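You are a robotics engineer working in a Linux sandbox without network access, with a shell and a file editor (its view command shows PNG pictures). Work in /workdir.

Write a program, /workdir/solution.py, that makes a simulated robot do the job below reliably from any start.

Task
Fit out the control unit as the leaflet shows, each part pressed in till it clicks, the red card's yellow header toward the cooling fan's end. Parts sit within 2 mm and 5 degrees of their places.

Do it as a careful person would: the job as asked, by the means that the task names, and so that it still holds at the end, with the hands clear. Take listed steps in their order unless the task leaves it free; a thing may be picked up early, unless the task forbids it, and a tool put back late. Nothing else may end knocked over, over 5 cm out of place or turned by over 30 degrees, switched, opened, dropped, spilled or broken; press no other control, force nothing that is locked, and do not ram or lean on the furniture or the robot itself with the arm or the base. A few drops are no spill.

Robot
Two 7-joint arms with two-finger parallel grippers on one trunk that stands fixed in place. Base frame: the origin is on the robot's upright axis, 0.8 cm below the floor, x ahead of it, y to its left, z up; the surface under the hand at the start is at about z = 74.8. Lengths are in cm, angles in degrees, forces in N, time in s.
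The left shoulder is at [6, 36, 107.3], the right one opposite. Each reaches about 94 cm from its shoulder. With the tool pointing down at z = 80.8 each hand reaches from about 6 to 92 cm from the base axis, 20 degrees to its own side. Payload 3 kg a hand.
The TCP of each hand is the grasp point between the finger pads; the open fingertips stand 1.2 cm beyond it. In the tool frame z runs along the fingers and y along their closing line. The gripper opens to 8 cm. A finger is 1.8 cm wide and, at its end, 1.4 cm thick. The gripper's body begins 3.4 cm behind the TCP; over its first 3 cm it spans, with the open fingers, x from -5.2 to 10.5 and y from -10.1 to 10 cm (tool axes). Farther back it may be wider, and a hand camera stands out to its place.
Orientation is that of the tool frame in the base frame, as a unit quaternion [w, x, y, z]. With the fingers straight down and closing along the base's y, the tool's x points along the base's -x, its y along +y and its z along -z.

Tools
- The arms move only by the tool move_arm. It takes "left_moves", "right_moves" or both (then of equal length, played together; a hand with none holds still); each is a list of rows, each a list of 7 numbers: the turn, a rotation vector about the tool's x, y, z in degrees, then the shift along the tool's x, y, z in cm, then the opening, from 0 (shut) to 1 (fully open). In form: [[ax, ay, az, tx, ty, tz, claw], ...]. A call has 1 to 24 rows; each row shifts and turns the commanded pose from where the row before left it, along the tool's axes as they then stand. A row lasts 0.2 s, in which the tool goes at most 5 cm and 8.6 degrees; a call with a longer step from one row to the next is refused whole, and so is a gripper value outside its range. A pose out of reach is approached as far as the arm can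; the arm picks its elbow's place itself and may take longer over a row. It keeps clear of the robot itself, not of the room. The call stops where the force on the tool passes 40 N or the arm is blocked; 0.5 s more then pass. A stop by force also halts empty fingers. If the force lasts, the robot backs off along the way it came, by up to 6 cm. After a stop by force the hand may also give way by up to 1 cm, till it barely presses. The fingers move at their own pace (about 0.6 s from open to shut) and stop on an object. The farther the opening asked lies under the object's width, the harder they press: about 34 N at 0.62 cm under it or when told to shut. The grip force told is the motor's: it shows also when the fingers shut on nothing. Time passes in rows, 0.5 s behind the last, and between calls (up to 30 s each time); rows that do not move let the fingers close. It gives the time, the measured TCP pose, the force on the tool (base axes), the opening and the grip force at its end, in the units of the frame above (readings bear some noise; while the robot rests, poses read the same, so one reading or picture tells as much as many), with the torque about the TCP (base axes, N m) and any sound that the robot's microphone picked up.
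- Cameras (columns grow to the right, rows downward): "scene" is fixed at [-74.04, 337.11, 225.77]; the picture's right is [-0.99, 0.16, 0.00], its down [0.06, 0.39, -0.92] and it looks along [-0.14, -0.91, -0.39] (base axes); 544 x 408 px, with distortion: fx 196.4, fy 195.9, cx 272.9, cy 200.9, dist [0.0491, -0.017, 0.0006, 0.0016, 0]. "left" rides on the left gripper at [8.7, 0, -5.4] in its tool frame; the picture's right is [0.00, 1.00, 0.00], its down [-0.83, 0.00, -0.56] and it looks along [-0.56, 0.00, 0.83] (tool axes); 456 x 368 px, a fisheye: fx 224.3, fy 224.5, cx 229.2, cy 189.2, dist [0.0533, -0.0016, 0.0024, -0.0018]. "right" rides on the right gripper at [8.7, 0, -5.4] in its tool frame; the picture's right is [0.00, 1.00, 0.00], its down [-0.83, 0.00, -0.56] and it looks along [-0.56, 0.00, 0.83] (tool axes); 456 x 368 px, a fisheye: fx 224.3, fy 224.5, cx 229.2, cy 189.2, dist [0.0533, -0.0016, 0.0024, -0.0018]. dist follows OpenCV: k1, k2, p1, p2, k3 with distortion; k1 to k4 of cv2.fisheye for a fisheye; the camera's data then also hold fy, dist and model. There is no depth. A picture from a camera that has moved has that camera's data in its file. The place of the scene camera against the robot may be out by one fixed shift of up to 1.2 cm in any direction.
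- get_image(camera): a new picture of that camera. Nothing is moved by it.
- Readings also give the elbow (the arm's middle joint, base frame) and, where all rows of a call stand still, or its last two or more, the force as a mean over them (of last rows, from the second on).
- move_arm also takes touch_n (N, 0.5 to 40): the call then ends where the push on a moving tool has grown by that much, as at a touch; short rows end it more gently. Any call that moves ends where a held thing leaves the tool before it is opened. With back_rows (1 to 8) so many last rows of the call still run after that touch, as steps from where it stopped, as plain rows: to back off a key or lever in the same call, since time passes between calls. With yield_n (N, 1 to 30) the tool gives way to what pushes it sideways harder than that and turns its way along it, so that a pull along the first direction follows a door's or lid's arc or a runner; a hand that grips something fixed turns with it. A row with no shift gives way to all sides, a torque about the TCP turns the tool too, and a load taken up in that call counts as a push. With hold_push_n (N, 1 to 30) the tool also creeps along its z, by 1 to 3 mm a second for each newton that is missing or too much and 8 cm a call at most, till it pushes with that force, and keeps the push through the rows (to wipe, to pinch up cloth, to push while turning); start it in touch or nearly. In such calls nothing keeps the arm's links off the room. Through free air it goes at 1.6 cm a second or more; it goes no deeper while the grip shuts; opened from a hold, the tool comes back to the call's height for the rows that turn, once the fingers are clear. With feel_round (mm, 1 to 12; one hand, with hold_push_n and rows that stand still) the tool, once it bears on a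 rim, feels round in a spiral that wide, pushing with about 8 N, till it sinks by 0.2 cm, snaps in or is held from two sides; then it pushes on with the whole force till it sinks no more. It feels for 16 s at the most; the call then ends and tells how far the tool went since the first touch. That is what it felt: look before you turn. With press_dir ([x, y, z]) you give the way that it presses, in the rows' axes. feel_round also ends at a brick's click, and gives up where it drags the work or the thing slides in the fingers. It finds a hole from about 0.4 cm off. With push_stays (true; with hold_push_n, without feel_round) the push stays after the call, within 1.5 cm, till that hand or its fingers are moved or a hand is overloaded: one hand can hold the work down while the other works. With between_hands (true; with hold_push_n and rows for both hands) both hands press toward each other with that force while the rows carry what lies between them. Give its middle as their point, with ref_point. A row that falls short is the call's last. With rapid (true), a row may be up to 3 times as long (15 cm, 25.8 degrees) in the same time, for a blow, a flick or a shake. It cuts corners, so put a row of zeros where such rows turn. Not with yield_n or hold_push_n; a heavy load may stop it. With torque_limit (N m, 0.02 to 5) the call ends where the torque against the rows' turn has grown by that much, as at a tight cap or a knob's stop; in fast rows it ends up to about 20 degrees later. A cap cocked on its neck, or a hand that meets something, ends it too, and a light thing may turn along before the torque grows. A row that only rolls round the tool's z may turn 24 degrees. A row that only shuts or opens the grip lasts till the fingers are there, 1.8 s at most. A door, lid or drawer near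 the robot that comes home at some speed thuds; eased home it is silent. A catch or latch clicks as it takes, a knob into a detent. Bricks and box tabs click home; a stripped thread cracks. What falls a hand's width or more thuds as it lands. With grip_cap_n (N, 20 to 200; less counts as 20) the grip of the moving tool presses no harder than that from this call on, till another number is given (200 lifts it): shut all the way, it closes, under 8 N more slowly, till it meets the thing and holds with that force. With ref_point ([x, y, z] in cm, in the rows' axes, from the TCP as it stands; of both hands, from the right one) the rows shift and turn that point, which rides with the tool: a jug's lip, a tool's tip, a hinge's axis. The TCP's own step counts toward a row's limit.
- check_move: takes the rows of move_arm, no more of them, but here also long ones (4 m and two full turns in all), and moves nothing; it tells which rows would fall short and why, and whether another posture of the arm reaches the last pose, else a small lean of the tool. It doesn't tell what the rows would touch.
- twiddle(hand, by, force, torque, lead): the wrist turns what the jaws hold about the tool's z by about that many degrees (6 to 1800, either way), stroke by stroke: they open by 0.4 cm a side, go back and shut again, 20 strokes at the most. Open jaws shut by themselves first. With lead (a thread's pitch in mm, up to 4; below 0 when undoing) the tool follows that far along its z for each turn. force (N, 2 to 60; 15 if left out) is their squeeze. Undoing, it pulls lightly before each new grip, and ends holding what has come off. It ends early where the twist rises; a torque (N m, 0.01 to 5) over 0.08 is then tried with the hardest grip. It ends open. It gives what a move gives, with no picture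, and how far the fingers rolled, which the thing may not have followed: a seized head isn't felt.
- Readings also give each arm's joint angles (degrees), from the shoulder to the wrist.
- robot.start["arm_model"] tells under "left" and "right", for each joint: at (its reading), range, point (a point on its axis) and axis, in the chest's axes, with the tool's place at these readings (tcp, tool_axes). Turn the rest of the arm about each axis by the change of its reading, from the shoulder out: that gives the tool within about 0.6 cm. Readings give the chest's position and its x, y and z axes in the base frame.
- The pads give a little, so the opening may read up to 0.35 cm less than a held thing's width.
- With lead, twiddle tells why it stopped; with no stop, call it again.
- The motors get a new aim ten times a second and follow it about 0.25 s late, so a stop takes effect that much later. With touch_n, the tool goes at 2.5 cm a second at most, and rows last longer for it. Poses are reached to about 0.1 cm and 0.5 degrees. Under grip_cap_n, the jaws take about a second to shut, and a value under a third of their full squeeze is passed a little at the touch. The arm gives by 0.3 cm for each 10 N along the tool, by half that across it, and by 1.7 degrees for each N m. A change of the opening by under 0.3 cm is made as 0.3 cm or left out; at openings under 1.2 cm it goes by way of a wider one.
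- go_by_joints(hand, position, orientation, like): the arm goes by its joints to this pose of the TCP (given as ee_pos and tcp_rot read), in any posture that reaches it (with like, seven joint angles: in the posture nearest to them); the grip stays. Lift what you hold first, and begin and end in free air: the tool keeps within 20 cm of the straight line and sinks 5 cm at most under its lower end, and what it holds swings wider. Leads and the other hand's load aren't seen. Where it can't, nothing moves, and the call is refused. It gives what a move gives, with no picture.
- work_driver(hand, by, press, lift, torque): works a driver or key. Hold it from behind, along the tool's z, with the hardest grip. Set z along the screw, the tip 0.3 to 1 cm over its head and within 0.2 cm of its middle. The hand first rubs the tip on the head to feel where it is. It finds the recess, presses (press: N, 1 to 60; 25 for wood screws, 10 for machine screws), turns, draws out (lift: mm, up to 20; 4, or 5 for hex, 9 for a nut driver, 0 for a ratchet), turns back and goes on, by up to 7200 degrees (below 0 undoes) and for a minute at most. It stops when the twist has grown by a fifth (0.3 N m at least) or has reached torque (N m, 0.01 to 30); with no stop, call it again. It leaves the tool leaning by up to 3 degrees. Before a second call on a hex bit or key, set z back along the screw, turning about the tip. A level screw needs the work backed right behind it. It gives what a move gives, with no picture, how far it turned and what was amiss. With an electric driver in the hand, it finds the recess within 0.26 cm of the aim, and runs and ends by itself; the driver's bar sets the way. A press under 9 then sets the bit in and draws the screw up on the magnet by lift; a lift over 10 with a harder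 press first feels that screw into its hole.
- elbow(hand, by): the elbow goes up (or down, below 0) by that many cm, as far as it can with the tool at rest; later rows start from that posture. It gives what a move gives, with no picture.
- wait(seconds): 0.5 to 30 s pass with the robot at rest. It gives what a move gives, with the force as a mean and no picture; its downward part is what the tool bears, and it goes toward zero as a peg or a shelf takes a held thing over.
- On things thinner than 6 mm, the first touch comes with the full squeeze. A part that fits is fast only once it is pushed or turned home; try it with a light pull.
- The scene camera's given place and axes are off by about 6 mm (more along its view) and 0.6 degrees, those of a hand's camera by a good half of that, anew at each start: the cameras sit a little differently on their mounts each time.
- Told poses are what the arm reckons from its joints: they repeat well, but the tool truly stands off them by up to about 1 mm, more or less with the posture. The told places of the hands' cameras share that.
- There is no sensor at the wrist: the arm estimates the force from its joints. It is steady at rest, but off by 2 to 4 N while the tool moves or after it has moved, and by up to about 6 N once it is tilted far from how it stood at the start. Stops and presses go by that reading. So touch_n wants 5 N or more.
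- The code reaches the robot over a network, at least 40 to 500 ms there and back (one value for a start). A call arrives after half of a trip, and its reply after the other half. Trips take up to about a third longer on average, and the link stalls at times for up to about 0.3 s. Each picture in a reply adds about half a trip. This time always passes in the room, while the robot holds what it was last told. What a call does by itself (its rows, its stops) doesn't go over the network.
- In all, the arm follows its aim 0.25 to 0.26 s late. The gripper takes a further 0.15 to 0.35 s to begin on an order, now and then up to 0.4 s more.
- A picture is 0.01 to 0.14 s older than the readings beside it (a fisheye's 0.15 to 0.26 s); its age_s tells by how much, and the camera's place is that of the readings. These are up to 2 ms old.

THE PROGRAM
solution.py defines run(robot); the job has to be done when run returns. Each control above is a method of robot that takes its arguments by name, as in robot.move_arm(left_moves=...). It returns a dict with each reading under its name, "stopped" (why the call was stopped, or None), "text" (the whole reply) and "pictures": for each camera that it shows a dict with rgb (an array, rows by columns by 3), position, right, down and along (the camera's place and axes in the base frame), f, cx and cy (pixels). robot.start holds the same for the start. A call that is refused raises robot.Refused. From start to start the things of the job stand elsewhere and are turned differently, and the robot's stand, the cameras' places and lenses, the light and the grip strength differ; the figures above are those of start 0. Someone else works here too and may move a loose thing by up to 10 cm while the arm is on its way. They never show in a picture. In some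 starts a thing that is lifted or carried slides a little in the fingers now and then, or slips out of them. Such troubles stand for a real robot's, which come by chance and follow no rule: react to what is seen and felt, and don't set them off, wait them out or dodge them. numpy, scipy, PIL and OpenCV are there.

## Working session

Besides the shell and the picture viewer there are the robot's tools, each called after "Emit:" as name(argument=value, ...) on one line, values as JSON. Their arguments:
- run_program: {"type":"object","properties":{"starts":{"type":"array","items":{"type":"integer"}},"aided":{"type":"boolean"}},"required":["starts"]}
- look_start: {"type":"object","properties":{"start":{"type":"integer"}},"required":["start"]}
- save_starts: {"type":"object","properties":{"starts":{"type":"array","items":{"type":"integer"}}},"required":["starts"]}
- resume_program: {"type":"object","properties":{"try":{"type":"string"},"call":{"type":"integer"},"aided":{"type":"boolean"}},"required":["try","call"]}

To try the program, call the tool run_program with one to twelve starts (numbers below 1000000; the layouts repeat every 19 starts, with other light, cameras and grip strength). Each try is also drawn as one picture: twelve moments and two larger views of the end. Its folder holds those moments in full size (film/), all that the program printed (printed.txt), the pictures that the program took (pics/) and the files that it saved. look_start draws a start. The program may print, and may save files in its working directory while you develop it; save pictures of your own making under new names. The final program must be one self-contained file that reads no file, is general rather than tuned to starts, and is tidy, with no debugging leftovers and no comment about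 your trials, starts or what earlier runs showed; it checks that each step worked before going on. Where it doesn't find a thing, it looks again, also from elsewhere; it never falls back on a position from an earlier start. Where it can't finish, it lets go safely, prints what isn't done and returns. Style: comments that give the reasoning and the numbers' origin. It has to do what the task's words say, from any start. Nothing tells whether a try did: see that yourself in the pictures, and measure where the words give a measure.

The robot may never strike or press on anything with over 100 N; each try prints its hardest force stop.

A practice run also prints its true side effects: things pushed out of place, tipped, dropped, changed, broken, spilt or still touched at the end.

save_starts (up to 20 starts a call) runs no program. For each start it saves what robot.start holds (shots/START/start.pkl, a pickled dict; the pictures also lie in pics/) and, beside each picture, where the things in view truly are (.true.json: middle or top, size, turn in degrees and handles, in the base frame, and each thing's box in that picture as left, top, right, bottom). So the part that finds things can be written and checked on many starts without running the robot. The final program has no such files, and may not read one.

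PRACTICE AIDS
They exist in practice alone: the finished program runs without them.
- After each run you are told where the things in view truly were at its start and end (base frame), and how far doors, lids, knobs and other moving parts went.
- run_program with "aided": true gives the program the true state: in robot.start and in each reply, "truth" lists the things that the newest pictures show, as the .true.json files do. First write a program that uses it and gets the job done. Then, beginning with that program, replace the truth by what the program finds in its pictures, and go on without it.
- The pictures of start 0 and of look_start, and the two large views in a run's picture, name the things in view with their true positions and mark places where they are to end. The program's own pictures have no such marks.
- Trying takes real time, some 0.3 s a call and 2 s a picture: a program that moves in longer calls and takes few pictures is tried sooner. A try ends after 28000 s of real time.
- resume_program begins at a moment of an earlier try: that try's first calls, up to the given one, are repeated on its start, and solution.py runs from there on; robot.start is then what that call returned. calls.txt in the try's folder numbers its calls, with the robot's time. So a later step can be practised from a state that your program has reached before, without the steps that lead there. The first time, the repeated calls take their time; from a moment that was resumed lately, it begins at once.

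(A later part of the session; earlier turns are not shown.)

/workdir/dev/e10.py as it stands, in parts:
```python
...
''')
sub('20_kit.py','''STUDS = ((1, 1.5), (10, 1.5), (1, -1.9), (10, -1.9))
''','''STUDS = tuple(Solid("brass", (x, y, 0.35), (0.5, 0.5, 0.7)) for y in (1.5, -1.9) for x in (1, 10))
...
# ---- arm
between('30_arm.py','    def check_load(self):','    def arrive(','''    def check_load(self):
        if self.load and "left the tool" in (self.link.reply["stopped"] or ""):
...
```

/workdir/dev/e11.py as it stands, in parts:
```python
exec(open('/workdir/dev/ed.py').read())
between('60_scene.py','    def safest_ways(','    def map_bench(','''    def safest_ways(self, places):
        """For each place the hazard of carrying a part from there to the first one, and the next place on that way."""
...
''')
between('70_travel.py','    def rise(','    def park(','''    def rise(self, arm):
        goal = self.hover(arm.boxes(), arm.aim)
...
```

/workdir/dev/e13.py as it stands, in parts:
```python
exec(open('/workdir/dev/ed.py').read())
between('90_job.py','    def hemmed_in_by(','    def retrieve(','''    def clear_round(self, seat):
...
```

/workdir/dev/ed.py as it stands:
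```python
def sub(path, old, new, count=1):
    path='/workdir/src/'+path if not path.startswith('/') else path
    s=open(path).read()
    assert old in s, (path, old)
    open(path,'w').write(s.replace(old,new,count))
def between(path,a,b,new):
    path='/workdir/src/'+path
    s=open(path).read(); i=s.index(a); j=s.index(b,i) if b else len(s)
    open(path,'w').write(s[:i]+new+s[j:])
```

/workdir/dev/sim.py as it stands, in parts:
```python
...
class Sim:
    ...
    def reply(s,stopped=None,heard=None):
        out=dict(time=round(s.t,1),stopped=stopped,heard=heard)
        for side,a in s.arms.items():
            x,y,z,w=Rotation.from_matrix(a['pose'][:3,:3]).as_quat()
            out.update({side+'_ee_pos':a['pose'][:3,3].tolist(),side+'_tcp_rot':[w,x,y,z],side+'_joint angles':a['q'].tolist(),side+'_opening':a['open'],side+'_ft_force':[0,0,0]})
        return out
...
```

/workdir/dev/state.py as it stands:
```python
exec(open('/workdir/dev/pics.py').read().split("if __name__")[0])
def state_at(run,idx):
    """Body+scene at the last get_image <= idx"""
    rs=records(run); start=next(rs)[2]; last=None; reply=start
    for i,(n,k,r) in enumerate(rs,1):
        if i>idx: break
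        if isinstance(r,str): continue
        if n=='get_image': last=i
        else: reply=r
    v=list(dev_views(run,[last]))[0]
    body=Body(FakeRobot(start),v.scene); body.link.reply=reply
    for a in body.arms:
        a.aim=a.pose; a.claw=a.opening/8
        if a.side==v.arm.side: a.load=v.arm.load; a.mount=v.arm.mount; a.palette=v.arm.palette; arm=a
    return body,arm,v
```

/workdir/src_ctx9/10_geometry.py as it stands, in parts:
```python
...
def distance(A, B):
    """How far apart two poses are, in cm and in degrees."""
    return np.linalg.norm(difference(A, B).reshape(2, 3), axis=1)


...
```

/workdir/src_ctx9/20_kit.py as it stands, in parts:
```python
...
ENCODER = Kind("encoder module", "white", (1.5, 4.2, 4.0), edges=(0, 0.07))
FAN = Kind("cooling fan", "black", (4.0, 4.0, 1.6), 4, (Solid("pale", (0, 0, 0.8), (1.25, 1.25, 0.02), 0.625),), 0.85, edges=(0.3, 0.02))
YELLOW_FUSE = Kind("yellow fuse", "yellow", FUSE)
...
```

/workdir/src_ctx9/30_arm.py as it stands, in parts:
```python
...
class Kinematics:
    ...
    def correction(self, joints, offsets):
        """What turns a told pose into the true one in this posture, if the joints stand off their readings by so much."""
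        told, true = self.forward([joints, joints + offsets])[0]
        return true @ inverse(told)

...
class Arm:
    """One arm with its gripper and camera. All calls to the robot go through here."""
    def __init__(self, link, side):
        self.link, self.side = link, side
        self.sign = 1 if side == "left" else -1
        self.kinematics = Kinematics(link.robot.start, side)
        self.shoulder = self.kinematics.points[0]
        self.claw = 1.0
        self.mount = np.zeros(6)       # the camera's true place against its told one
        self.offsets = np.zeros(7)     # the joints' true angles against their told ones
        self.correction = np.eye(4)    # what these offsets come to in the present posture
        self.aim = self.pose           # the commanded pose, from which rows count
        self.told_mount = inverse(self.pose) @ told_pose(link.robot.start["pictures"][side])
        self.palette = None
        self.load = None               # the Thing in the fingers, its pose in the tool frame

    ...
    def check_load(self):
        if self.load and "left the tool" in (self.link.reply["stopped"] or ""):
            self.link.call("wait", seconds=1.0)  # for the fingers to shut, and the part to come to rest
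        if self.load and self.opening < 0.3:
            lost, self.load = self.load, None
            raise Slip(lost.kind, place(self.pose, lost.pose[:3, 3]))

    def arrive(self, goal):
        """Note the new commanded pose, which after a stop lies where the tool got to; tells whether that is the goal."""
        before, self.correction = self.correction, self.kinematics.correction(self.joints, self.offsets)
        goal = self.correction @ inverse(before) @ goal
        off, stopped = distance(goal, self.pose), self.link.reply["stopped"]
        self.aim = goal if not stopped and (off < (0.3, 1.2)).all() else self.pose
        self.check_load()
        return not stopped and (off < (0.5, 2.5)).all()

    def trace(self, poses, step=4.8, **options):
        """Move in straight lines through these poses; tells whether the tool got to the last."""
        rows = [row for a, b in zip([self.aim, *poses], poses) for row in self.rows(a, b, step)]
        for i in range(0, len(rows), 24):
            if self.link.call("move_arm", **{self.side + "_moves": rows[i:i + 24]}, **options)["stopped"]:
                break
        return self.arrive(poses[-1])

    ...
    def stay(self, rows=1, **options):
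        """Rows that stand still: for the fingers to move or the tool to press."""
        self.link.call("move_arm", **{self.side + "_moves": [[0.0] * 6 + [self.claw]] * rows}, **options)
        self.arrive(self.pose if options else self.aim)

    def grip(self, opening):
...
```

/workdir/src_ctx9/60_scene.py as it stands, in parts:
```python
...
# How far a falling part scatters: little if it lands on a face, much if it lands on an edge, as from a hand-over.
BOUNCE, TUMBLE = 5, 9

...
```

```bash
cd /workdir && cat src/85_handle.py src/90_job.py
```

```text
# ------------------------------------------------------------- handling parts

TOUCH = 8    # N; the force reading is off by up to 4 N in motion
PRESS = 30   # N; push fits take up to 25 N


def close_on(arm, kind, scale, grasp):
    """Shut the fingers; tells whether they hold something as wide as the part. The pads give by up to 0.35 cm."""
    opening = arm.opening
    arm.grip(0)
    if span_of(kind, scale, squared(kind, grasp.pose[:3, 1]))[1] - 0.38 < arm.opening < grasp.width + 0.22:
        return True
    print("   close_on", round(arm.opening, 2), round(grasp.width, 2))  # DEV
    arm.grip(opening)
    return False


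def release(arm, play=PLAY):
    arm.grip(arm.opening + 2 * play)
    thing, arm.load = arm.load, None
    return thing


def take_load(scene, arm, thing, pose):
    """Note that the arm now holds the thing that was in this pose; the pads have centred it and turned it square."""
    pose = turned_square(thing.kind, inverse(arm.pose) @ pose, Y)
    pose[1, 3] = -span_of(thing.kind, scene.scale, pose[1, :3])[0]
    arm.load = replace(thing, pose=pose)


def fit_load(scene, view):
    """See how the held part sits in the fingers; tells whether it has slid. It can only move in the pads' plane."""
    load, bare = view.arm.load, copy(view)
    bare.held = Boxes()

    def fit(start, doubt, reaches):
        leeway = leeway_along(start[:3, :3], (doubt, 0.03, doubt), (0.3, 2, 0.3))
        pose, agreed = fit_pose([bare], load.kind.outlined, scene.scale, view.tool @ start, leeway, reaches)
        return inverse(view.tool) @ pose, agreed

    expected = load.pose
    pose, agreed = fit(expected, 0.1, (4, 3, 2))
    first = agreed  # DEV
    if agreed < 0.75:  # start anew from up to 1.2 cm away, across the camera's line of sight and along it
        sight = unit(expected[:3, 3] - CAMERA[:3, 3])
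        fits = [fit(shift(across * np.cross(sight, Y) + along * sight) @ expected, 0.4, (4, 2))
                for across in np.arange(-1.2, 1.3, 0.3) for along in (-0.5, 0, 0.7)]
        # Shifted right along that line it looks much the same, so such a fit proves nothing.
        fits = [(other, share) for other, share in fits if abs(unit((other - expected)[:3, 3]) @ sight) < 0.93]
        other, better = max(fits, key=lambda result: result[1], default=(pose, 0))
        if better > max(agreed + 0.2, 0.55):
            pose, agreed = other, better
    if agreed > 0.4:
        load.pose = pose
    print("   load", view.arm.side, round(first, 2), round(agreed, 2), np.round(pose[:3, 3] - expected[:3, 3], 2), np.round(difference(np.eye(4), pose @ inverse(expected))[3:], 1))  # DEV
    return distance(expected, load.pose)[0] > 0.25


def pick(body, hold, thing):
    """Take a part up, after a last look at it from right above."""
    scene, arm, grasp, name = body.scene, hold.arm, hold.grasp, thing.kind.name
    body.travel(arm, body.stand_off(grasp.hand(), hold.tool), opening=grasp.width + 2 * hold.play)
    view = arm.look()
    thing.pose, agreed = refit(scene, thing, [view] + thing.views * (thing.kind is CARD), (5, 3, 2))
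    print("   pick", arm.side, round(agreed, 2), np.round(difference(hold.part, thing.pose), 2), round(hold.cost, 1))  # DEV
    if agreed < 0.35 or (distance(hold.part, thing.pose) > (0.7, 10)).any():
        raise Trouble(f"the {name} is no longer where it was")
    goal = thing.pose @ grasp.pose
    above = body.stand_off(grasp.hand(), goal)
    arm.move(above)
    way = [shift(short * unit((above - goal)[:3, 3])) @ goal for short in (0.45, 0.3, 0.15, 0)]  # slowly, so near the bench
    touched = not arm.trace(way, step=0.5, touch_n=TOUCH) and distance(arm.pose, goal)[0] > 0.5
    if touched:
        arm.kinematics.missed.append(goal)
    if touched or not close_on(arm, thing.kind, scene.scale, grasp):
        arm.move(above, step=2.5)
        raise Trouble(f"the hand touched something on its way down to the {name}" if touched else f"the fingers missed the {name}")
    scene.things.remove(thing)
    take_load(scene, arm, thing, thing.pose)
    body.rise(arm)
    fit_load(scene, arm.look())


def hand_over(body, route):
    """Pass the part to the other hand."""
    giver, taker, grasp = route.first.arm, route.last.arm, route.last.grasp
    kind = giver.load.kind
    body.travel(giver, route.meeting @ route.first.grasp.pose)
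    goal = giver.pose @ giver.load.pose @ grasp.pose
    body.travel(taker, goal @ shift(0, 0, -RUN_UP), meeting=True, opening=grasp.width + 2 * PLAY)
    taken = (taker.move(goal @ shift(0, 0, -3), step=3) and taker.move(goal, step=0.5, touch_n=TOUCH)
             and close_on(taker, kind, body.scene.scale, grasp))
    if taken:
        part = giver.pose @ giver.load.pose
        take_load(body.scene, taker, release(giver), part)
    leaver = giver if taken else taker
    leaver.move(leaver.aim @ shift(0, 0, -RUN_UP), step=3)
    body.park(leaver)
    if not taken:
        raise Trouble(f"the {taker.side} hand could not take the {kind.name} over")


def put_down(body, hold):
    """Set the part down on a free spot, after a look that it is still free."""
    scene, arm = body.scene, hold.arm
    body.travel(arm, body.hover(arm.boxes(), hold.tool))
    view = arm.look()
    if fit_load(scene, view):
        return
    reach = max(arm.load.kind.outlined[0].size) / 2 + 1.5
    spot = shift(*hold.part[:2, 3], scene.height)
    points = place(spot, [(*(r * bearing), 0) for bearing in BEARINGS for r in (reach / 3, 2 * reach / 3, reach)])
    if (view.sample(view.likeness("bench"), view.pixels(points))[view.sees(points, view.held.grown(1.0))] < 0.2).sum() > 6:
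        scene.things.append(Thing(None, spot, Boxes([np.eye(4)], [(reach, reach, 6)]), {}))
        return
    if arm.move(raised(hold.tool, 1.0), step=0.5, touch_n=TOUCH):
        arm.move(raised(arm.aim, scene.height - arm.boxes().at(arm.aim).lowest() - 0.6), step=0.12, touch_n=5)
    pose = arm.pose @ arm.load.pose
    scene.things.append(replace(release(arm, hold.play), pose=pose))
    body.rise(arm)


def sight_board(scene, view):
    """The board's pose as this picture shows it. What is off in this arm's posture is off alike for its tool."""
    board, agreed = fit_pose([view], LANDMARKS, scene.scale, scene.board, leeway_along(np.eye(3), (0.5, 0.5, 0.1), (0, 0, 1)),
                             (5, 3, 2), scene.fitted_boxes().at(scene.board))
    print("   board", round(agreed, 2), np.round(difference(scene.board, board), 2))  # DEV
    if agreed < 0.5:
        raise Trouble("the board is no longer where it was")
    scene.board = raised(board, scene.board[2, 3] - board[2, 3])
    return board


def press_in(arm, home, entry):
    """Lower the part to its seat and press it home; tells whether it clicked there."""
    def height():
        return arm.pose[2, 3] - home[2, 3]

    def press(**options):
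        arm.stay(4, hold_push_n=PRESS, press_dir=(-arm.aim[2, :3]).tolist(), **options)
        print("   press", options, round(height(), 2), arm.link.clicks - clicks, np.round(difference(home, arm.pose)[:2], 2), arm.reading("ft_force"))  # DEV

    clicks = arm.link.clicks
    if not arm.move(raised(home, entry + 0.7), step=0.5, touch_n=TOUCH):
        return False
    arm.move(raised(home, -0.5), step=0.15, touch_n=6)
    print("   touch", round(height(), 2), arm.link.clicks - clicks, np.round(difference(home, arm.pose), 2))  # DEV
    if arm.link.clicks == clicks and height() < 0.55 * entry:  # it has gone in and rests on the catch
        press()
    if arm.link.clicks == clicks and height() < entry + 0.4:
        press(feel_round=4)
    if arm.link.clicks == clicks and height() < 0.55 * entry:
        press()
    return arm.link.clicks > clicks


def insert(body, hold, seat):
    """Line the part up with its seat by sight and press it in, unless it has slid so that the plan is void."""
    scene, arm = body.scene, hold.arm
    on_board = inverse(scene.board) @ hold.part
    body.travel(arm, body.hover(arm.boxes(), hold.tool))
    for _ in range(2):
        view = arm.look()
        if fit_load(scene, view):
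            return
        home = sight_board(scene, view) @ on_board @ inverse(arm.load.pose)
        arm.move(body.hover(arm.boxes(), home))
        if press_in(arm, home, scene.scale * seat.entry):
            release(arm, hold.play)
            scene.fitted.append(seat)
            body.rise(arm)
            return
        body.rise(arm)
    raise Trouble(f"the {seat.kind.name} did not click in")


# -------------------------------------------------------------------- the job

class Job:
    """Takes each part to its seat, one step at a time, and starts afresh from any step that goes wrong."""

    def __init__(self, robot):
        self.scene = Scene()
        self.body = Body(robot, self.scene)
        self.surveys = self.searches = 0
        self.tried = []      # where the present part was looked at
        self.ruled_out = []  # where it seemed to be, but was not
        self.fell = None     # where it last slipped

    def holder(self):
        """The arm that has a part in its fingers, if any."""
        for arm in self.body.arms:
            arm.check_load()
        return next((arm for arm in self.body.arms if arm.load), None)

    def tries(self, thing):
        return sum(np.linalg.norm(thing.pose[:2, 3] - spot) < 2 for spot in self.tried)

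    def find(self, kind):
        """A part of this kind, examined, or None. Of several, those not tried yet come first, then the likeliest."""
        def doubt(thing):
            at_edge = self.scene.inset([thing.pose[:3, 3]])[0] < 1.5  # it may be a bit of the floor
            return thing.misfits[kind] + at_edge + self.tries(thing)

        for _ in range(4):
            candidates = [thing for thing in self.scene.things if thing.kind is kind and self.tries(thing) < 3]
            if not candidates:
                break
            likeliest = min(candidates, key=doubt)
            self.tried.append(likeliest.pose[:2, 3])
            thing = examine(self.body, likeliest)
            if thing:
                return thing
        return None

    def carry_on(self, arm, seat=None):
        """Bring the part in this hand a step nearer to its seat or, without one, to a free spot on the bench."""
        route = Planner(self.body, arm.load, seat, arm).route()
        if not route:
            raise Trouble(f"there is nowhere to put the {arm.load.kind.name}")
        print("   route", route.first.arm.side, route.last.arm.side, route.to_seat, round(route.cost, 1), self.body.link.reply["time"])  # DEV
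        if route.meeting is not None:
            hand_over(self.body, route)
        elif route.to_seat:
            insert(self.body, route.last, seat)
        else:
            put_down(self.body, route.last)
            self.tried = []

    def empty_hands(self):
        for _ in range(6):
            if not self.holder():
                return
            self.carry_on(self.holder())
        raise Trouble("no spot on the bench is free")

    def take_up(self, thing, seat=None):
        """Pick a part up for its seat or else move it to a free spot; tells whether a hand could get at it."""
        route = thing and Planner(self.body, thing, seat).route()
        if route:
            pick(self.body, route.first, thing)
            if not route.to_seat and route.meeting is None:
                self.empty_hands()
        return bool(route)

    def fetch(self, thing, seat=None):
        """Take a part up or, if it is hemmed in, move a neighbour of it away."""
        if not self.take_up(thing, seat):
            near = {t: distance(t.pose, thing.pose)[0] for t in self.scene.things if t.kind and t is not thing}
            if not any(self.take_up(examine(self.body, t)) for t in sorted(near, key=near.get) if near[t] < 8):
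                raise Trouble(f"no hand can get at the {thing.kind.name}")

    def clear_round(self, seat):
        """Move the parts away that lie so near the board that no hand could take them properly once this seat is filled."""
        scene = self.scene
        # The margin covers the error of a place that was only seen from afar.
        added = boxes_of(seat.kind.solids, scene.scale).at(scene.board @ seated_pose(seat, scene.scale)).grown(0.4)
        wanted = [s.kind for s in SEATS if s not in scene.fitted and s != seat]

        def hemmed_in(thing):
            planner = Planner(self.body, thing)
            planner.obstacles += added
            poses = [thing.pose] if thing.views else lookalike_poses(thing.kind, thing.pose)
            return not all(planner.holds(planner.grasps, [pose]) for pose in poses)

        for thing in [t for t in scene.things if t.kind in wanted and t.boxes.at(t.pose).gap(added, 12) < 12 and hemmed_in(t)]:
            thing = examine(self.body, thing)
            if thing and hemmed_in(thing):
                self.take_up(thing)

    def retrieve(self, kind):
        """Look for a part that has just fallen. Unless it lies in the open, bring it there."""
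        centre = np.r_[self.fell[:2], self.scene.height + 2]
        known = [thing.pose for thing in self.scene.things if thing.kind is kind]
        views = look_round(self.body, kind, centre, 4, far=True)
        self.scene.note(views)
        seen = any(t.kind is kind and all(distance(t.pose, pose)[0] > 1.5 for pose in known) for t in self.scene.things)
        # Much is white here, so what newly passes for a pillar need not be the one that fell.
        if thing := (kind is PILLAR or not seen) and locate(self.body, kind, centre, views, self.ruled_out):
            self.fetch(thing)
        elif not seen:
            self.take_stock()

    def search(self, kind):
        """Look for a part that cannot be had in the usual way, each time round another likely place."""
        scene = self.scene
        places = [self.fell] if self.fell is not None else []
        places += [t.pose[:3, 3] for t in scene.things if t.kind in (kind, None) and kind in t.misfits]
        places += list(place(scene.board, [(-10, 0, 0), (10, 0, 0)]))
        centre = np.r_[places[self.searches % len(places)][:2], scene.height + 2]
        self.searches += 1
        views = look_round(self.body, kind, centre, 4, far=True)
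        scene.things = [thing for thing in scene.things if thing.kind is not kind]
        thing = locate(self.body, kind, centre, views, self.ruled_out)
        if not thing:
            raise Trouble(f"no {kind.name} is in sight")
        self.fetch(thing)

    def take_stock(self):
        """Put down what is held and look the whole bench over, each time from other places."""
        self.empty_hands()
        self.surveys += 1
        survey(self.body, (-4, 0, 4)[self.surveys % 3])

    def advance(self, seat):
        """Take steps toward filling this seat till it is filled or something goes wrong."""
        surveys = self.surveys
        for _ in range(12):
            if seat in self.scene.fitted:
                return
            if self.holder():
                self.carry_on(self.holder(), seat)
            elif thing := self.find(seat.kind):
                self.fetch(thing, seat)
            elif surveys == self.surveys:
                self.take_stock()
            else:
                self.search(seat.kind)

    def fill(self, seat):
        """Get a part into this seat; tells whether that was done."""
        self.tried, self.ruled_out, self.fell, self.searches = [], [], None, 0
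        for arm in self.body.arms:
            arm.kinematics.missed.clear()
        recover = None if self.scene.calibrated else self.take_stock
        for attempt in range(10):
            try:
                if recover:
                    recover()
                if attempt < 4:  # after that, the part that is due matters more
                    self.clear_round(seat)
                self.advance(seat)
            except Slip as slip:
                print(f"Looking for it: {slip}.")
                self.fell, recover = slip.point, partial(self.retrieve, slip.kind)
            except Trouble as trouble:
                print(f"Looking again: {trouble}.")
                recover = self.take_stock
            if seat in self.scene.fitted:
                return True
        return False

    def finish(self):
        """Let go safely and take the hands away."""
        for step in (self.empty_hands, *(partial(self.body.park, arm) for arm in self.body.arms)):
            try:
                step()
            except Trouble as trouble:
                print(f"At the end: {trouble}.")


def run(robot):
    job, missing = Job(robot), []
    for seat in SEATS:
        # One lost part need not hold up the rest, but the card needs all its pillars.
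        hopeless = sum(kind is not CARD for kind in missing) > 1 or (seat.kind is CARD and PILLAR in missing)
        if not hopeless and job.fill(seat):
            print(f"The {seat.kind.name} is in.")
        else:
            missing.append(seat.kind)
    job.finish()
    print("Not fitted: " + ", ".join(kind.name for kind in missing) if missing else "All parts are fitted.")
```

```bash
cd /workdir && sed -n 52,64p src/80_plan.py; cat src/75_look.py src/77_fallen.py; grep -n "\.aim" src/* dev/*.py | grep -v "^src/30\|^src/70\|^src/85" | cut -c1-200
```

```text
    for square, lean in itertools.product(SQUARE_TURNS, (0, 15, -15, 30, -30, 43)):
        across, closing, approach = square[:3, :3].T
        if kind is CARD and (approach[2] >= 0 or not closing[1]):
            continue
        pose = square @ turn(Y * lean)
        pad = place(pose, PAD_POINTS)
        depth = hold - half[2] if approach[2] < 0 else below_top if approach[2] else min(half @ abs(approach) - 0.2, 0.85)
        origin = approach * (depth - (pad @ approach).max())
        if across[2]:
            origin += Z * (below_top - pad[:, 2].max())
        else:  # the middle of what the pads cover lies on the part's axis, so that a push does not tip it
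            origin -= across * (pad[(pad + origin) @ approach > -half @ abs(approach)] @ across).mean()
        middle, width = span_of(kind, scale, closing)
# -------------------------------------------------------------------- looking

def overview(body, offset):
    """Eight pictures that cover the bench, from 38 cm above it, where the hands clear all that stands there."""
    views = []
    for x, tilt, y in ((44, 18, 14), (44, 18, -14), (58, 25, -14), (58, 25, 14)):
        goals = {arm: tool_for_camera((x - offset, y + offset + 28 * arm.sign, 112), tilt, 0) for arm in body.arms}
        if views:
            move_together(goals)
        else:
            for arm in body.arms:
                body.travel(arm, goals[arm], meeting=True, opening=8)
        views += [arm.look() for arm in body.arms]
    return views


def tour_of_board(body, arm):
    """Six pictures of the board with the hand turned as differently as can be, to calibrate its camera."""
    centre = body.scene.board[:3, 3]
    poses = np.array([tool_for_camera(centre + 23 * place(turn(Z * heading) @ turn(-Y * (tilt - 10)), Z), tilt, heading)
                      for heading in range(0, 360, 20) for tilt in (4, 20, 36, 52)])
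    cost = body.effort(arm, poses)
    poses, cost = poses[np.isfinite(cost)], cost[np.isfinite(cost)]
    if not len(poses):
        return []
    chosen = [poses[cost.argmin()]]
    for _ in range(5):
        # A tilt tells as much as a turn about the vertical that is twice as large.
        novelty = [min(np.linalg.norm((pose - c)[:3, :3] * [[1], [1], [2]]) for c in chosen) for pose in poses]
        chosen.append(poses[np.argmax(novelty - 0.05 * cost)])
    rolls = arm.kinematics.solve(np.array(chosen))[0][:, 6]
    views = []
    for i in np.argsort(rolls * np.sign(rolls.mean() - arm.joints[6])):
        body.travel(arm, chosen[i])
        views.append(arm.look())
    return views


def survey(body, offset):
    """Find the board, the bench and all that is on it. The first survey also calibrates the cameras."""
    scene = body.scene
    views = overview(body, offset)
    if not scene.calibrated:
        for arm in body.arms:
            learn_palette(arm, views)
    board, scale = spot_board(views, scene.board[2, 3], [scene.scale] if scene.calibrated else SCALES)
    if scene.calibrated:
        level = leeway_along(np.eye(3), (1, 1, 0), (0, 0, 3))
        scene.board, agreed = fit_pose(nearest_views(views, board[:3, 3]), LANDMARKS, scale, board, level, (6, 4, 2),
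                                       scene.fitted_boxes().at(board))
    else:
        scene.board, scene.scale, _ = calibrate(views, board, scale, (6, 5, 4, 3))
        scene.map_bench(views)
        close = [view for arm in body.arms for view in tour_of_board(body, arm)]
        scene.board, scene.scale, agreed = calibrate(views + close, scene.board, scene.scale, (6, 4, 3, 2, 2))
        print("   calibrated", round(agreed, 2), round(scene.scale, 3))  # DEV
    if agreed <= 0.4:
        raise Trouble("the pictures do not agree on the board's place")
    scene.calibrated, scene.things = True, [thing for thing in scene.things if thing.kind]
    scene.map_bench(views)
    scene.note(views)


def viewpoints(centre, far):
    """Tool poses that show a point from all round, 41 degrees off the vertical, and a cost for the other distance."""
    ways = list(itertools.product((False, True), range(0, 360, 30), ((0, 22), (0, 37), (0, 54), (30, 54), (-30, 54))))
    poses = [tool_for_camera(centre + (1.4 if farther else 1) * place(turn(Z * bearing), (12.5, 0, 14.5)), tilt, bearing + 180 + aside)
             for farther, bearing, (aside, tilt) in ways]
    return np.array(poses), np.array([2.4 * (way[0] != far) for way in ways])


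def next_look(body, thing, views, unseen=(), far=False):
    """A picture of the whole thing from a new side, facing the most of these poses' marks; None if no hand gets near."""
    scene, centre = body.scene, thing.pose[:3, 3]
    poses, cost = viewpoints(centre, far or thing.kind is CARD)
    blockers = scene.obstacles(but=thing)
    corners = np.vstack([place(thing.pose, solid.vertices(scene.scale)) for solid in thing.kind.solids]) + 0.1 * Z
    for i, eye in enumerate((poses @ CAMERA)[:, :3, 3]):
        hidden = blockers.grown(0.1).hide(eye, corners)
        cost[i] += 2.5 * hidden.any() + 3 * hidden.mean()
        cost[i] -= 3 * min(2, sum(any(facing_marks(thing.kind, pose, scene.scale, eye)) for pose in unseen))
        cost[i] += sum(np.interp(unit(eye - centre) @ unit(view.eye - centre), (0.6, 0.95, 1), (0, 3, 12)) for view in views)
    # The hand on the thing's side is the first choice, as it does not send the other away.
    costs = np.array([cost + body.effort(arm, poses) - np.clip(arm.sign * centre[1] / 15, -1.5, 1.5) for arm in body.arms])
    which, best = np.unravel_index(costs.argmin(), costs.shape)
    if np.isinf(costs.min()):
        return None
    body.travel(body.arms[which], poses[best], opening=8)
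    return body.arms[which].look()


def look_round(body, kind, centre, count, far=False):
    """Pictures from all round a place where a part of this kind may be."""
    views = []
    for _ in range(count):
        views.append(next_look(body, Thing(kind, shift(centre), Boxes(), {}), views, far=far))
        if not views[-1]:
            raise Trouble(f"no hand gets near enough to see the {kind.name}")
    return views


def refit(scene, thing, views, reaches):
    """Fit a lying thing's pose to the pictures' edges; gives the pose and the agreement."""
    lifted = thing.kind is CARD
    leeway = leeway_along(thing.pose[:3, :3], (0.5, 0.5, 0.3 * lifted), (4 * lifted, 4 * lifted, 6))
    return fit_pose(views, thing.kind.outlined, scene.scale, thing.pose, leeway, reaches, scene.obstacles(but=thing))


def top_evidence(scene, thing, views):
    """For each of the thing's lookalike poses, the mean strength of its marks; NaN if no picture could show them."""
    blockers, table = scene.obstacles(but=thing), []
    for view in views:
        own = refit(scene, thing, [view], (4, 2))[0]  # the print is too small to be hit with another picture's error
        table.append([mark_strengths(thing.kind, pose, scene.scale, view, blockers) for pose in lookalike_poses(thing.kind, own)])
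    return np.array([np.mean(sum(column, []) or np.nan) for column in zip(*table)])


def examine(body, thing):
    """Look at a thing from close by till it is clear how it lies and which end is its top; None if it is not that part."""
    scene, kind, views = body.scene, thing.kind, []
    unseen = lookalike_poses(kind, thing.pose)
    faint = 0.6 * telling_strength(kind)  # what an end that cannot be seen counts for: just more than a blank one
    while len(views) < 5:
        views.append(next_look(body, thing, views, unseen))
        if not views[-1]:
            return None
        scene.note(views)
        same = [t for t in scene.things if t.kind is kind and np.linalg.norm(t.pose[:2, 3] - thing.pose[:2, 3]) < 1.5]
        if not same:
            return None
        thing = same[0]
        thing.pose, agreed = refit(scene, thing, views, (4, 2))
        if agreed < 0.25 and len(views) > 1:  # even a pillar's faint outline gives 0.6
            return None
        poses, strengths = lookalike_poses(kind, thing.pose), top_evidence(scene, thing, views)
        best = np.argmax(np.nan_to_num(strengths, nan=faint))
        print("   examine", kind.name, np.round(strengths, 2), round(thing.misfits[kind], 2), round(agreed, 2))  # DEV
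        clear = strengths[best] > telling_strength(kind) or len(poses) == 1
        unseen = [pose for pose, strength in zip(poses, strengths) if np.isnan(strength) and not clear]
        thing.pose, thing.views, thing.top_known = poses[best], views, clear or len(unseen) == 1 or strengths[best] > faint
        if clear and len(views) > 1:  # from one side alone, a part that stands can look like one that lies
            return thing
    if kind is CARD:
        thing.pose, thing.top_known = card_on_right_face(thing.pose, scene.scale, views), False
    return thing


# ------------------------------------------------------- finding a fallen part
# A fallen part may lie aslant, on the board or against something of its own colour, where its outline does not
# stand free. It is where all pictures show its colour and no known thing accounts for that.

def presence(scene, kind, views, points):
    """For each point of a lattice: 1 if all pictures put an unknown thing of the part's colour there, below 0 if not."""
    family = kind.outlined[0].family
    hole = 3.6 if kind is CARD else 1.6 if kind is FAN else 0.6  # the can, the hub, print and wire entries
    shown = []
    for view in views:
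        size = hole * view.focal[0] / np.linalg.norm(points.mean((0, 1, 2)) - view.eye)
        image = cv2.morphologyEx(view.likeness("bright green" if kind.ways else family), cv2.MORPH_CLOSE, disc(size))
        shown.append(np.clip((view.sample(image, view.pixels(points)) - 0.35) / 0.2, -1, 1))
    likely = (np.sum(np.array(shown) > 0, 0) >= 2) & (points[..., 2] > scene.height) & (scene.top[cells_of(points)] > 0)
    known, alike = scene.unit_boxes() + scene.clutter + scene.loose_boxes(parts_only=True), scene.coloured(family).grown(0.12)
    votes, inner = np.full(likely.shape, -0.5), cv2.erode(scene.top, disc(3))
    for chunk in np.array_split(np.argwhere(likely), 1 + likely.sum() // 4000):
        cells = tuple(chunk.T)
        here, total = points[cells], 0
        for view, vote in zip(views, (s[cells] for s in shown)):
            behind = view.on_level(view.pixels(here), scene.height)
            explained = (inner[cells_of(behind)] == 0) | alike.hide(view.eye, behind)
            total += view.sees(here, known) * np.where(vote > 0, vote * ~explained, 2 * vote)
        votes[cells] = np.where(known.contain(here), -0.3, np.maximum(total / len(views), -0.5))
    return votes


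def fill_in(kind, scale, points, votes):
    """Poses in which the votes bear a part out, the best first: random ones, improved step by step."""
    solid, cell = kind.outlined[0], points[1, 0, 0, 0] - points[0, 0, 0, 0]
    inner = lattice(0, (0.85,) * 3, 0.425).reshape(-1, 3)
    inner = scale * (inner[np.hypot(*inner.T[:2]) < (1 if kind is PILLAR else 2)] * solid.size / 2 + solid.middle)

    def score(poses):
        spots = inner @ poses[:, :3, :3].transpose(0, 2, 1) + poses[:, None, :3, 3]
        return map_coordinates(votes, np.moveaxis(spots - points[0, 0, 0], -1, 0) / cell, order=1, cval=-0.5).mean(1)

    faces = [np.eye(4)] if kind is CARD else [np.eye(4), turn(X * 90), turn(Y * 90)]
    middle = np.average(points.reshape(-1, 3), 0, np.maximum(gaussian_filter(votes, 1), 1e-3).ravel() ** 4)
    poses = np.array([shift(middle) @ turn(RANDOM.normal(0, 15, 3)) @ turn(Z * yaw) @ face for face in faces for yaw in range(0, 360, 8)])
    scores = score(poses)
    for size in np.geomspace(1, 0.1, 120):
        steps = RANDOM.normal(0, size, (len(poses), 6)) * (0.3, 0.3, 0.3, 9, 9, 9)
        trials = poses.copy()
        trials[:, :3, 3] += steps[:, :3]
        trials[:, :3, :3] = Rotation.from_rotvec(steps[:, 3:], degrees=True).as_matrix() @ poses[:, :3, :3]
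        tried = score(trials)
        poses[tried > scores], scores = trials[tried > scores], np.maximum(tried, scores)
    return poses[np.argsort(-scores)][:np.sum(scores > 0.2)]


def identify(body, kind, spot):
    """The part of this kind that lies, in any way, at this spot; None if pictures from all round do not bear that out."""
    scene = body.scene
    views = look_round(body, kind, spot, 5)
    reach = max(kind.outlined[0].size) + 1
    points = lattice(spot, (reach, reach, 0.7 * reach), reach / 24)
    scene.things = [t for t in scene.things if t.kind or not t.boxes.grown(0.5).at(t.pose).contain(spot)]
    poses = fill_in(kind, scene.scale, points, presence(scene, kind, views, points))
    if not len(poses):
        return None
    leeway = leeway_along(np.eye(3), (0.3,) * 3, (10,) * 3)
    pose, agreed = max((fit_pose(views, kind.outlined, scene.scale, pose, leeway, (4, 3, 2), scene.obstacles())
                        for pose in poses[:24:2]), key=lambda fit: fit[1])
    if kind is PILLAR:  # of all its turns about its axis, the one in which the usual grasps come from above
        pose = frame(Z + 0.01 * X, pose[:3, 2], pose[:3, 3])
    if kind is CARD:
        pose = card_on_right_face(pose, scene.scale, views)
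    print("   located", np.round(pose[:3, 3], 2), np.round(pose[2, :3], 2), round(agreed, 2))  # DEV
    return Thing(kind, pose, boxes_of(kind.solids, scene.scale), {kind: 0.0}, views) if agreed > 0.4 else None


def locate(body, kind, centre, views, ruled_out):
    """A part of this kind in these pictures from all round a place, or None. Spots that prove wrong are ruled out."""
    scene = body.scene
    points = lattice((*centre[:2], scene.height + 4), (20, 20, 3.8), 0.4)
    votes = gaussian_filter(presence(scene, kind, views, points), 0.7)
    votes *= np.interp(points[..., 2] - scene.height, (3, 8), (1, 0.5))  # it seldom stays on top of something
    for _ in range(2):
        for wrong in ruled_out:
            votes[np.linalg.norm(points - wrong, axis=-1) < 2.5] *= 0.3
        spot = points[np.unravel_index(votes.argmax(), votes.shape)]
        print("   locate", kind.name, np.round(spot, 1), round(votes.max(), 2))  # DEV
        if votes.max() < 0.1:
            break
        if thing := identify(body, kind, spot):
            scene.things.append(thing)
            return thing
        ruled_out.append(spot)
    return None


dev/drop.py:13:            rows=[row for a,b in zip([arm.aim,*poses],poses) for row in arm.rows(a,b,step)]
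dev/drop.py:19:            arm.aim=arm.pose; lost,arm.load=arm.load,None
dev/e10.py:51:        self.aim = goal if not stopped and (off < (0.3, 1.2)).all() else self.pose
dev/e11.py:12:        goal = self.hover(arm.boxes(), arm.aim)
dev/e11.py:14:            if goal[2, 3] < arm.aim[2, 3] + 0.8 or arm.move(goal, step=2.5):
dev/e11.py:20:        ends = np.array([goal[:2, 3], arm.aim[:2, 3]])
dev/e11.py:40:        count = 2 + int(max(angle / 8, np.hypot(run[-1], goal[2, 3] - arm.aim[2, 3]) / 4.6))
dev/e11.py:43:        poses[:, 2, 3] = np.linspace(arm.aim[2, 3], goal[2, 3], count)
dev/e11.py:44:        poses[0], poses[-1] = arm.aim, goal
dev/e11.py:58:        if not meeting and min(arm.sign * (track[1:, 1] - other.aim[1, 3])) < 38 and abs(other.aim[1, 3]) < PARKED[1] - 1:
dev/e11.py:62:        obstacles = self.scene.obstacles() + other.boxes().grown(1.0).at(other.aim)
dev/e11.py:64:        room = min(ROOM, self.clearance(boxes, np.array([arm.aim, goal]), obstacles).min()) - 0.3
dev/e11.py:77:            arm.move(raised(arm.aim, 5))
dev/state.py:13:        a.aim=a.pose; a.claw=a.opening/8
```

```bash
cd /workdir && cat dev/t93.py dev/t92.py dev/lg.sh; ls runs | tr '\n' ' '; df -h /workdir | tail -1
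```

```text
exec(open('/workdir/dev/state.py').read())
import re
def told(r,side):
    w,x,y,z=r[side+'_tcp_rot']; T=shift(r[side+'_ee_pos']); T[:3,:3]=Rotation.from_quat([x,y,z,w]).as_matrix(); return T
for run in sys.argv[1:]:
  if 'held thing left' not in open(f'/workdir/runs/{run}/log.txt').read(): continue
  L=open(f'/workdir/runs/{run}/log.txt').read(); pend=None; hist=[]
  for i,(n,k,r) in enumerate(records(run)):
    if isinstance(r,str) or i==0: continue
    if n=='get_image': d=r['dev']; continue
    if n=='move_arm':
        s='left' if 'left_moves' in k else 'right'; rows=k[s+'_moves']
        if 'held thing left' in (r['stopped'] or ''):
            m=re.search(r'row (\d+)',r['stopped']); j=int(m[1]) if m else len(rows); T=told(r,s); h=d['board'][2,3]-1.6*d['scale']
            name=re.search(r'\[(?:%d|%d)\] Looking for it: the (.*) slipped'%(i,i+1),L); v=T[:3,:3]@rows[j-1][3:6]
            pend=(f"{run[9:]} {name[1].split()[-1] if name else '?'} r{j}/{len(rows)} t{r['time']-tg:.0f} d{np.linalg.norm((T-G)[:3,3]):.0f} {'HO' if G[2,3]>h+6 else 'PK'} tilt{np.degrees(np.arccos(-T[2,2])):.0f} h{T[2,3]-h:.0f} v{np.linalg.norm(v[:2]):.1f}",T,unit(T[:2,2]))
        if len(rows)==1 and rows[0]==[0.0]*7 and r[s+'_opening']>.5:
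            tg=r['time']; G=told(r,s)
            if pend: e=(G-pend[1])[:2,3]; print(pend[0],f"-> {e@pend[2]:.0f},{e[1]*pend[2][0]-e[0]*pend[2][1]:.0f}",flush=True); pend=None
  if pend: print(pend[0],'lost',flush=True)
exec(open('/workdir/dev/state.py').read())
import collections,re
c=collections.Counter(); T=collections.defaultdict(list)
for run in sys.argv[1:]:
  for i,(n,k,r) in enumerate(records(run)):
    if isinstance(r,str) or n=='get_image': continue
    if i and 'hold_push_n' in k:
        s='left' if 'left_moves' in k else 'right'
        key=('feel' if 'feel_round' in k else 'plain',k['hold_push_n'],r.get('heard'),re.sub(r'.*hand\): |; the comm.*','',r['stopped'] or '')[:70]); c[key]+=1; T[key].append((r['time']-prev['time'],r[s+'_ft_force'][2],r[s+'_ee_pos'][2]-prev[s+'_ee_pos'][2]))
    prev=r
for k,n in c.most_common(): print(n,k,np.mean(T[k],0),np.max(T[k],0)[1])
#!/bin/bash
# lg.sh run [from to] : condensed log
grep -vE "\]    (spot|calibrated 0.[789]|examine|route|board|touch|press|swing|pick [a-z]+ (0\.[6-9]|1)|load [a-z]+ (0\.[5-9]|1))|HEARD|Looking for it|REFUSED go_by" /workdir/runs/$1/log.txt | awk -v a=${2:-0} -v b=${3:-99999} '{n=substr($1,2)+0} n>=a&&n<=b' | uniq | sed -e 's/STOP stopped.*held thing left.*/SLIP/; s/Looking again: //; s/terminal block/blk/; s/board pillar/pillar/; s/  */ /g; s/\[[0-9]*\] The .* is in\./ok/; s/\[ /[/g' | cut -c1-110 | tr '\n' '|'; echo
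002_start1 003_start0 004_start0 005_start0 006_start0 007_start0 008_start0 009_start0 009_start1 009_start10 009_start11 009_start2 009_start3 009_start4 009_start5 009_start6 009_start7 009_start8 009_start9 010_start1 011_start0 011_start10 011_start11 011_start2 011_start3 011_start4 011_start7 011_start8 012_start0 013_start0 013_start5 013_start6 013_start9 014_start13 014_start16 014_start4 014_start7 015_start20 015_start21 015_start22 015_start29 016_start23 016_start24 016_start25 016_start26 016_start27 016_start28 016_start30 016_start31 017_start24 017_start32 017_start33 017_start34 017_start35 017_start36 017_start37 017_start38 017_start39 017_start41 017_start45 017_start50 018_start51 018_start52 018_start53 018_start55 022_start105 022_start107 022_start110 022_start125 022_start134 022_start142 022_start150 022_start158 023_start58 023_start61 023_start63 023_start64 023_start74 023_start75 024_start76 024_start79 025_start81 025_start86 026_start158 026_start160 026_start161 026_start162 026_start163 026_start164 026_start165 026_start166 026_start167 026_start75 027_start168 027_start169 027_start170 027_start171 027_start172 027_start173 029_start174 029_start175 029_start176 029_start178 029_start182 029_start183 029_start186 029_start187 029_start188 029_start190 029_start191 029_start192 /dev/vda        252G  9.1G   73G  12% /
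```

```bash
cd /workdir && timeout 550 python3 dev/t92.py $(ls runs | grep -E "^029") 2>&1 | cut -c1-250; cat dev/rec.py; sed -n 1,30p dev/state.py
```

```text
133 ('feel', 30, 'snap', 'it sank and bears again, or is held from two sides') [ 5.5   1.35 -0.63] 6.8
69 ('plain', 30, 'snap', '') [ 1.54 28.3  -0.17] 30.9
11 ('feel', 30, None, 'it sank and bears again, or is held from two sides') [ 7.48  0.61 -0.39] 6.0
2 ('plain', 30, None, '') [ 1.5  29.85 -0.02] 31.3
1 ('feel', 30, None, 'the force on the tool passed its limit at 116 N (the readings are from') [ 6.2   1.1  -0.35] 1.1
1 ('feel', 30, 'snap', 'the force on the tool passed its limit at 40 N (the readings are from ') [ 9.7   0.7  -0.59] 0.7
# DEV: record all calls
import pickle as _pk, time as _tm, builtins as _bi, traceback as _tb
_log=open('log.txt','w'); _state={'shown':0}
def print(*a,**k):
    n=_state['rec']._n if 'rec' in _state else 0
    _bi.print(f'[{n}]',*a,file=_log,flush=True)
    if str(a[0]).startswith(('FAILED','Not fitted','All parts','cpu','CRASH')): _bi.print(f'[{n}]',*a)
class _Rec:
    def __init__(s,r):
        s._r=r; s.start=r.start; s.Refused=r.Refused; s._k=0; s._f=open('rec.pkl','wb'); s._n=0; _state['rec']=s; s._put(('start',{},r.start))
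    def _put(s,x):
        if s._f.tell()>35e6: s._f.close(); s._k+=1; s._f=open(f'rec{s._k}.pkl','wb')
        _pk.dump(x,s._f); s._f.flush()
    def __getattr__(s,n):
        def f(**k):
            s._n+=1
            try: out=getattr(s._r,n)(**k)
            except s._r.Refused as e:
                s._put((n,k,str(e))); print('REFUSED',n,str(e)[:200]); raise
            keep=out
            if n=='get_image' and 'job' in _state:
                j=_state['job']; sc=j.scene; a=[a for a in j.body.arms if a.side==k['camera']][0]
                pics={c:dict(p,rgb=cv2.imencode('.png',np.asarray(p['rgb'],np.uint8))[1].tobytes()) for c,p in out['pictures'].items()}
                keep=dict(out,pictures=pics,dev=dict(mount=np.array(a.mount),offsets=np.array(a.offsets),palette=a.palette,board=sc.board,scale=sc.scale,fitted=[SEATS.index(x) for x in sc.fitted],
                    load=a.load and (KINDS.index(a.load.kind),a.load.pose),things=[(t.kind and KINDS.index(t.kind),t.pose,t.boxes.halves) for t in sc.things],
                    outline=sc.outline,clutter=(sc.clutter.poses,sc.clutter.halves),rest=(sc.rest.poses,sc.rest.halves)))
            s._put((n,k,keep))
            if out.get('heard') and out['heard']!='snap': print('HEARD',out['heard'])
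            if out.get('stopped') and not k.get('touch_n') and not k.get('hold_push_n'): print('STOP',out['stopped'][:90])
            return out
        return f
_init=Job.__init__
def _hook(self,robot):
    _init(self,robot); _state['job']=self
Job.__init__=_hook
_run=run
def run(robot):
    t=_tm.process_time()
    try: _run(_Rec(robot))
    except Exception: print('CRASH',_tb.format_exc()[-900:])
    print('cpu',round(_tm.process_time()-t),'time',_state['job'].body.link.reply['time'])
exec(open('/workdir/dev/pics.py').read().split("if __name__")[0])
def state_at(run,idx):
    """Body+scene at the last get_image <= idx"""
    rs=records(run); start=next(rs)[2]; last=None; reply=start
    for i,(n,k,r) in enumerate(rs,1):
        if i>idx: break
        if isinstance(r,str): continue
        if n=='get_image': last=i
        else: reply=r
    v=list(dev_views(run,[last]))[0]
    body=Body(FakeRobot(start),v.scene); body.link.reply=reply
    for a in body.arms:
        a.aim=a.pose; a.claw=a.opening/8
        if a.side==v.arm.side: a.load=v.arm.load; a.mount=v.arm.mount; a.palette=v.arm.palette; arm=a
    return body,arm,v
```

```bash
cd /workdir && timeout 570 python3 dev/t93.py $(ls runs | grep -E "^0(22|23|26|29)") 2>&1 | cut -c1-100 | paste - - | column -t -s$'\t'
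```

```text
bash: column: command not found
```

```bash
cd /workdir && timeout 570 python3 dev/t93.py $(ls runs | grep -E "^0(22|23|26|29)") > view/slips.txt 2>&1; cut -c1-100 view/slips.txt | paste - - 
```

```text
125 module r4/4 t2 d7 PK tilt0 h9 v0.0 -> -0,-0	125 pillar r4/15 t16 d10 HO tilt39 h13 v4.4 -> -11,-9
134 fuse r15/15 t8 d50 HO tilt0 h31 v0.0 lost	142 ? r1/1 t56 d49 HO tilt15 h2 v0.0 -> 2,2
150 relay r7/15 t5 d13 PK tilt23 h12 v1.5 -> -2,-4	150 fuse r8/13 t10 d12 HO tilt40 h15 v2.0 -> 2,14
158 fan r7/8 t6 d24 PK tilt0 h10 v4.0 -> -0,-9	75 relay r8/16 t6 d21 PK tilt6 h9 v3.2 -> 2,-6
75 relay r3/3 t1 d6 PK tilt27 h11 v0.0 -> 1,-6	75 relay r3/3 t1 d6 PK tilt29 h10 v0.0 -> 1,-0
75 fan r8/17 t6 d20 PK tilt2 h10 v3.1 -> -1,6	75 fan r19/24 t8 d29 PK tilt0 h10 v2.0 -> 2,-1
75 ? r4/14 t66 d6 PK tilt2 h8 v0.0 lost	158 block r11/11 t17 d48 HO tilt0 h10 v0.0 -> -3,-5
160 module r12/24 t6 d10 PK tilt24 h11 v0.3 -> 3,-1	162 relay r10/16 t7 d37 PK tilt1 h11 v4.5 -> -9,25
162 pillar r19/19 t12 d25 HO tilt15 h11 v0.0 -> -0,1	163 relay r9/12 t6 d11 PK tilt42 h12 v0.6 -> 8,7
163 block r17/24 t8 d11 PK tilt13 h11 v0.3 -> 18,-11	167 pillar r8/14 t10 d26 HO tilt37 h13 v4.3 -> -23,-6
167 block r4/4 t1 d8 PK tilt15 h10 v0.0 -> 4,0	75 relay r9/16 t6 d25 PK tilt6 h9 v3.2 -> 1,12
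175 fuse r9/24 t10 d25 PK tilt2 h10 v3.0 -> -2,-5	175 block r8/17 t11 d24 HO tilt26 h13 v3.6 -> 34,-6
176 ? r1/23 t16 d67 PK tilt53 h12 v0.0 -> 9,-2	176 relay r7/18 t9 d13 HO tilt39 h14 v2.3 -> 6,-8
176 pillar r14/14 t17 d25 HO tilt0 h10 v0.0 -> -0,-0	176 block r16/20 t7 d34 PK tilt47 h12 v2.4 -> 12,7
178 relay r13/24 t8 d9 PK tilt17 h10 v0.2 -> 3,-6	183 block r7/12 t7 d11 PK tilt25 h12 v0.4 -> 3,-1
183 block r9/16 t9 d16 HO tilt27 h12 v2.5 -> 22,9	186 fuse r4/4 t2 d8 PK tilt0 h9 v0.0 -> 0,-2
186 block r16/16 t13 d26 HO tilt0 h10 v0.0 -> -2,2	186 block r12/15 t11 d21 HO tilt11 h11 v2.1 -> -1,10
188 block r5/16 t14 d8 HO tilt35 h13 v2.5 -> -7,14	190 relay r4/15 t9 d7 HO tilt43 h14 v3.3 -> -9,-4
```

```bash
cd /workdir
cat > dev/e90.py <<'EOF'
exec(open('/workdir/dev/ed.py').read())
sub('30_arm.py','''        self.aim = self.pose           # the commanded pose, from which rows count
''','')
between('30_arm.py','    def arrive(self, goal):','    def trace(','''    def arrive(self, goal):
        """Take in the readings after a move; tells whether the tool got to its goal."""
        there = not self.link.reply["stopped"] and (distance(goal, self.pose) < (0.5, 2.5)).all()
        self.correction = self.kinematics.correction(self.joints, self.offsets)
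        self.check_load()
        return there

''')
sub('30_arm.py','        self.arrive(self.pose if options else self.aim)\n','        self.check_load()\n')
for f in ('30_arm.py','70_travel.py','85_handle.py'):
    sub(f,'.aim','.pose',-1)
sub('20_kit.py','0.625),), 0.85, edges','0.625),), 0.7, edges')
sub('60_scene.py','BOUNCE, TUMBLE = 5, 9','BOUNCE, TUMBLE = 7, 10')
sub('/workdir/dev/drop.py','arm.aim=arm.pose; ','')
sub('/workdir/dev/drop.py','arm.aim','arm.pose')
sub('/workdir/dev/state.py','a.aim=a.pose; ','')
EOF
python3 dev/e90.py; grep -n "aim" src/* dev/flip.py dev/sim.py | cut -c1-220; grep -n "feel_round\|hold_push" dev/sim.py | cut -c1-250
```

```text
src/70_travel.py:7:ROOM = 2.0  # the arm lags behind its aim and cuts corners, so it needs this much round it on its way
dev/sim.py:31:            s.arms[side]=dict(kin=a.kinematics,aim=a.pose,pose=a.pose,q=a.joints,open=8.,held=None,told=a.told_mount,mount=nudge(r.normal(0,1,6)*(.15,.15,.3,.25,.25,.25)),cast=r.uniform(.92,1.08,3)*r.unifor
dev/sim.py:119:                                s.put(a,a['kin'].follow((home@inverse(pose))[None],a['q'])[0][0]); a['aim']=a['pose']; p.pose,p.seat=home,seat; return s.reply(None,'snap')
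dev/sim.py:121:                was=s.contact(a); q0=a['q']; a['aim']=a['aim']@shift(row[3:6])@turn(row[:3])
dev/sim.py:122:                q,ok=a['kin'].follow(a['aim'][None],q0,True,13); s.put(a,q[0]); hit=s.contact(a)
dev/sim.py:128:                    for b in s.arms.values(): b['aim']=b['pose']
dev/sim.py:132:                    p=a['held'][0]; s.due-=1; a['held'],a['open'],a['aim']=None,0.,a['pose']; s.fall(p,True); s.note('slip',p.kind.name,p.pose[:3,3]); return s.reply('the held thing left the tool')
dev/sim.py:135:            if (distance(a['aim'],a['pose'])>(.3,1.2)).any(): a['aim']=a['pose']
dev/sim.py:140:        s.put(a,q[0]); a['aim']=G; s.t+=3; return s.reply()
107:    def move_arm(s,touch_n=None,hold_push_n=None,press_dir=None,feel_round=None,**moves):
113:                if hold_push_n and a['held'] and not a['held'][0].seat:
```

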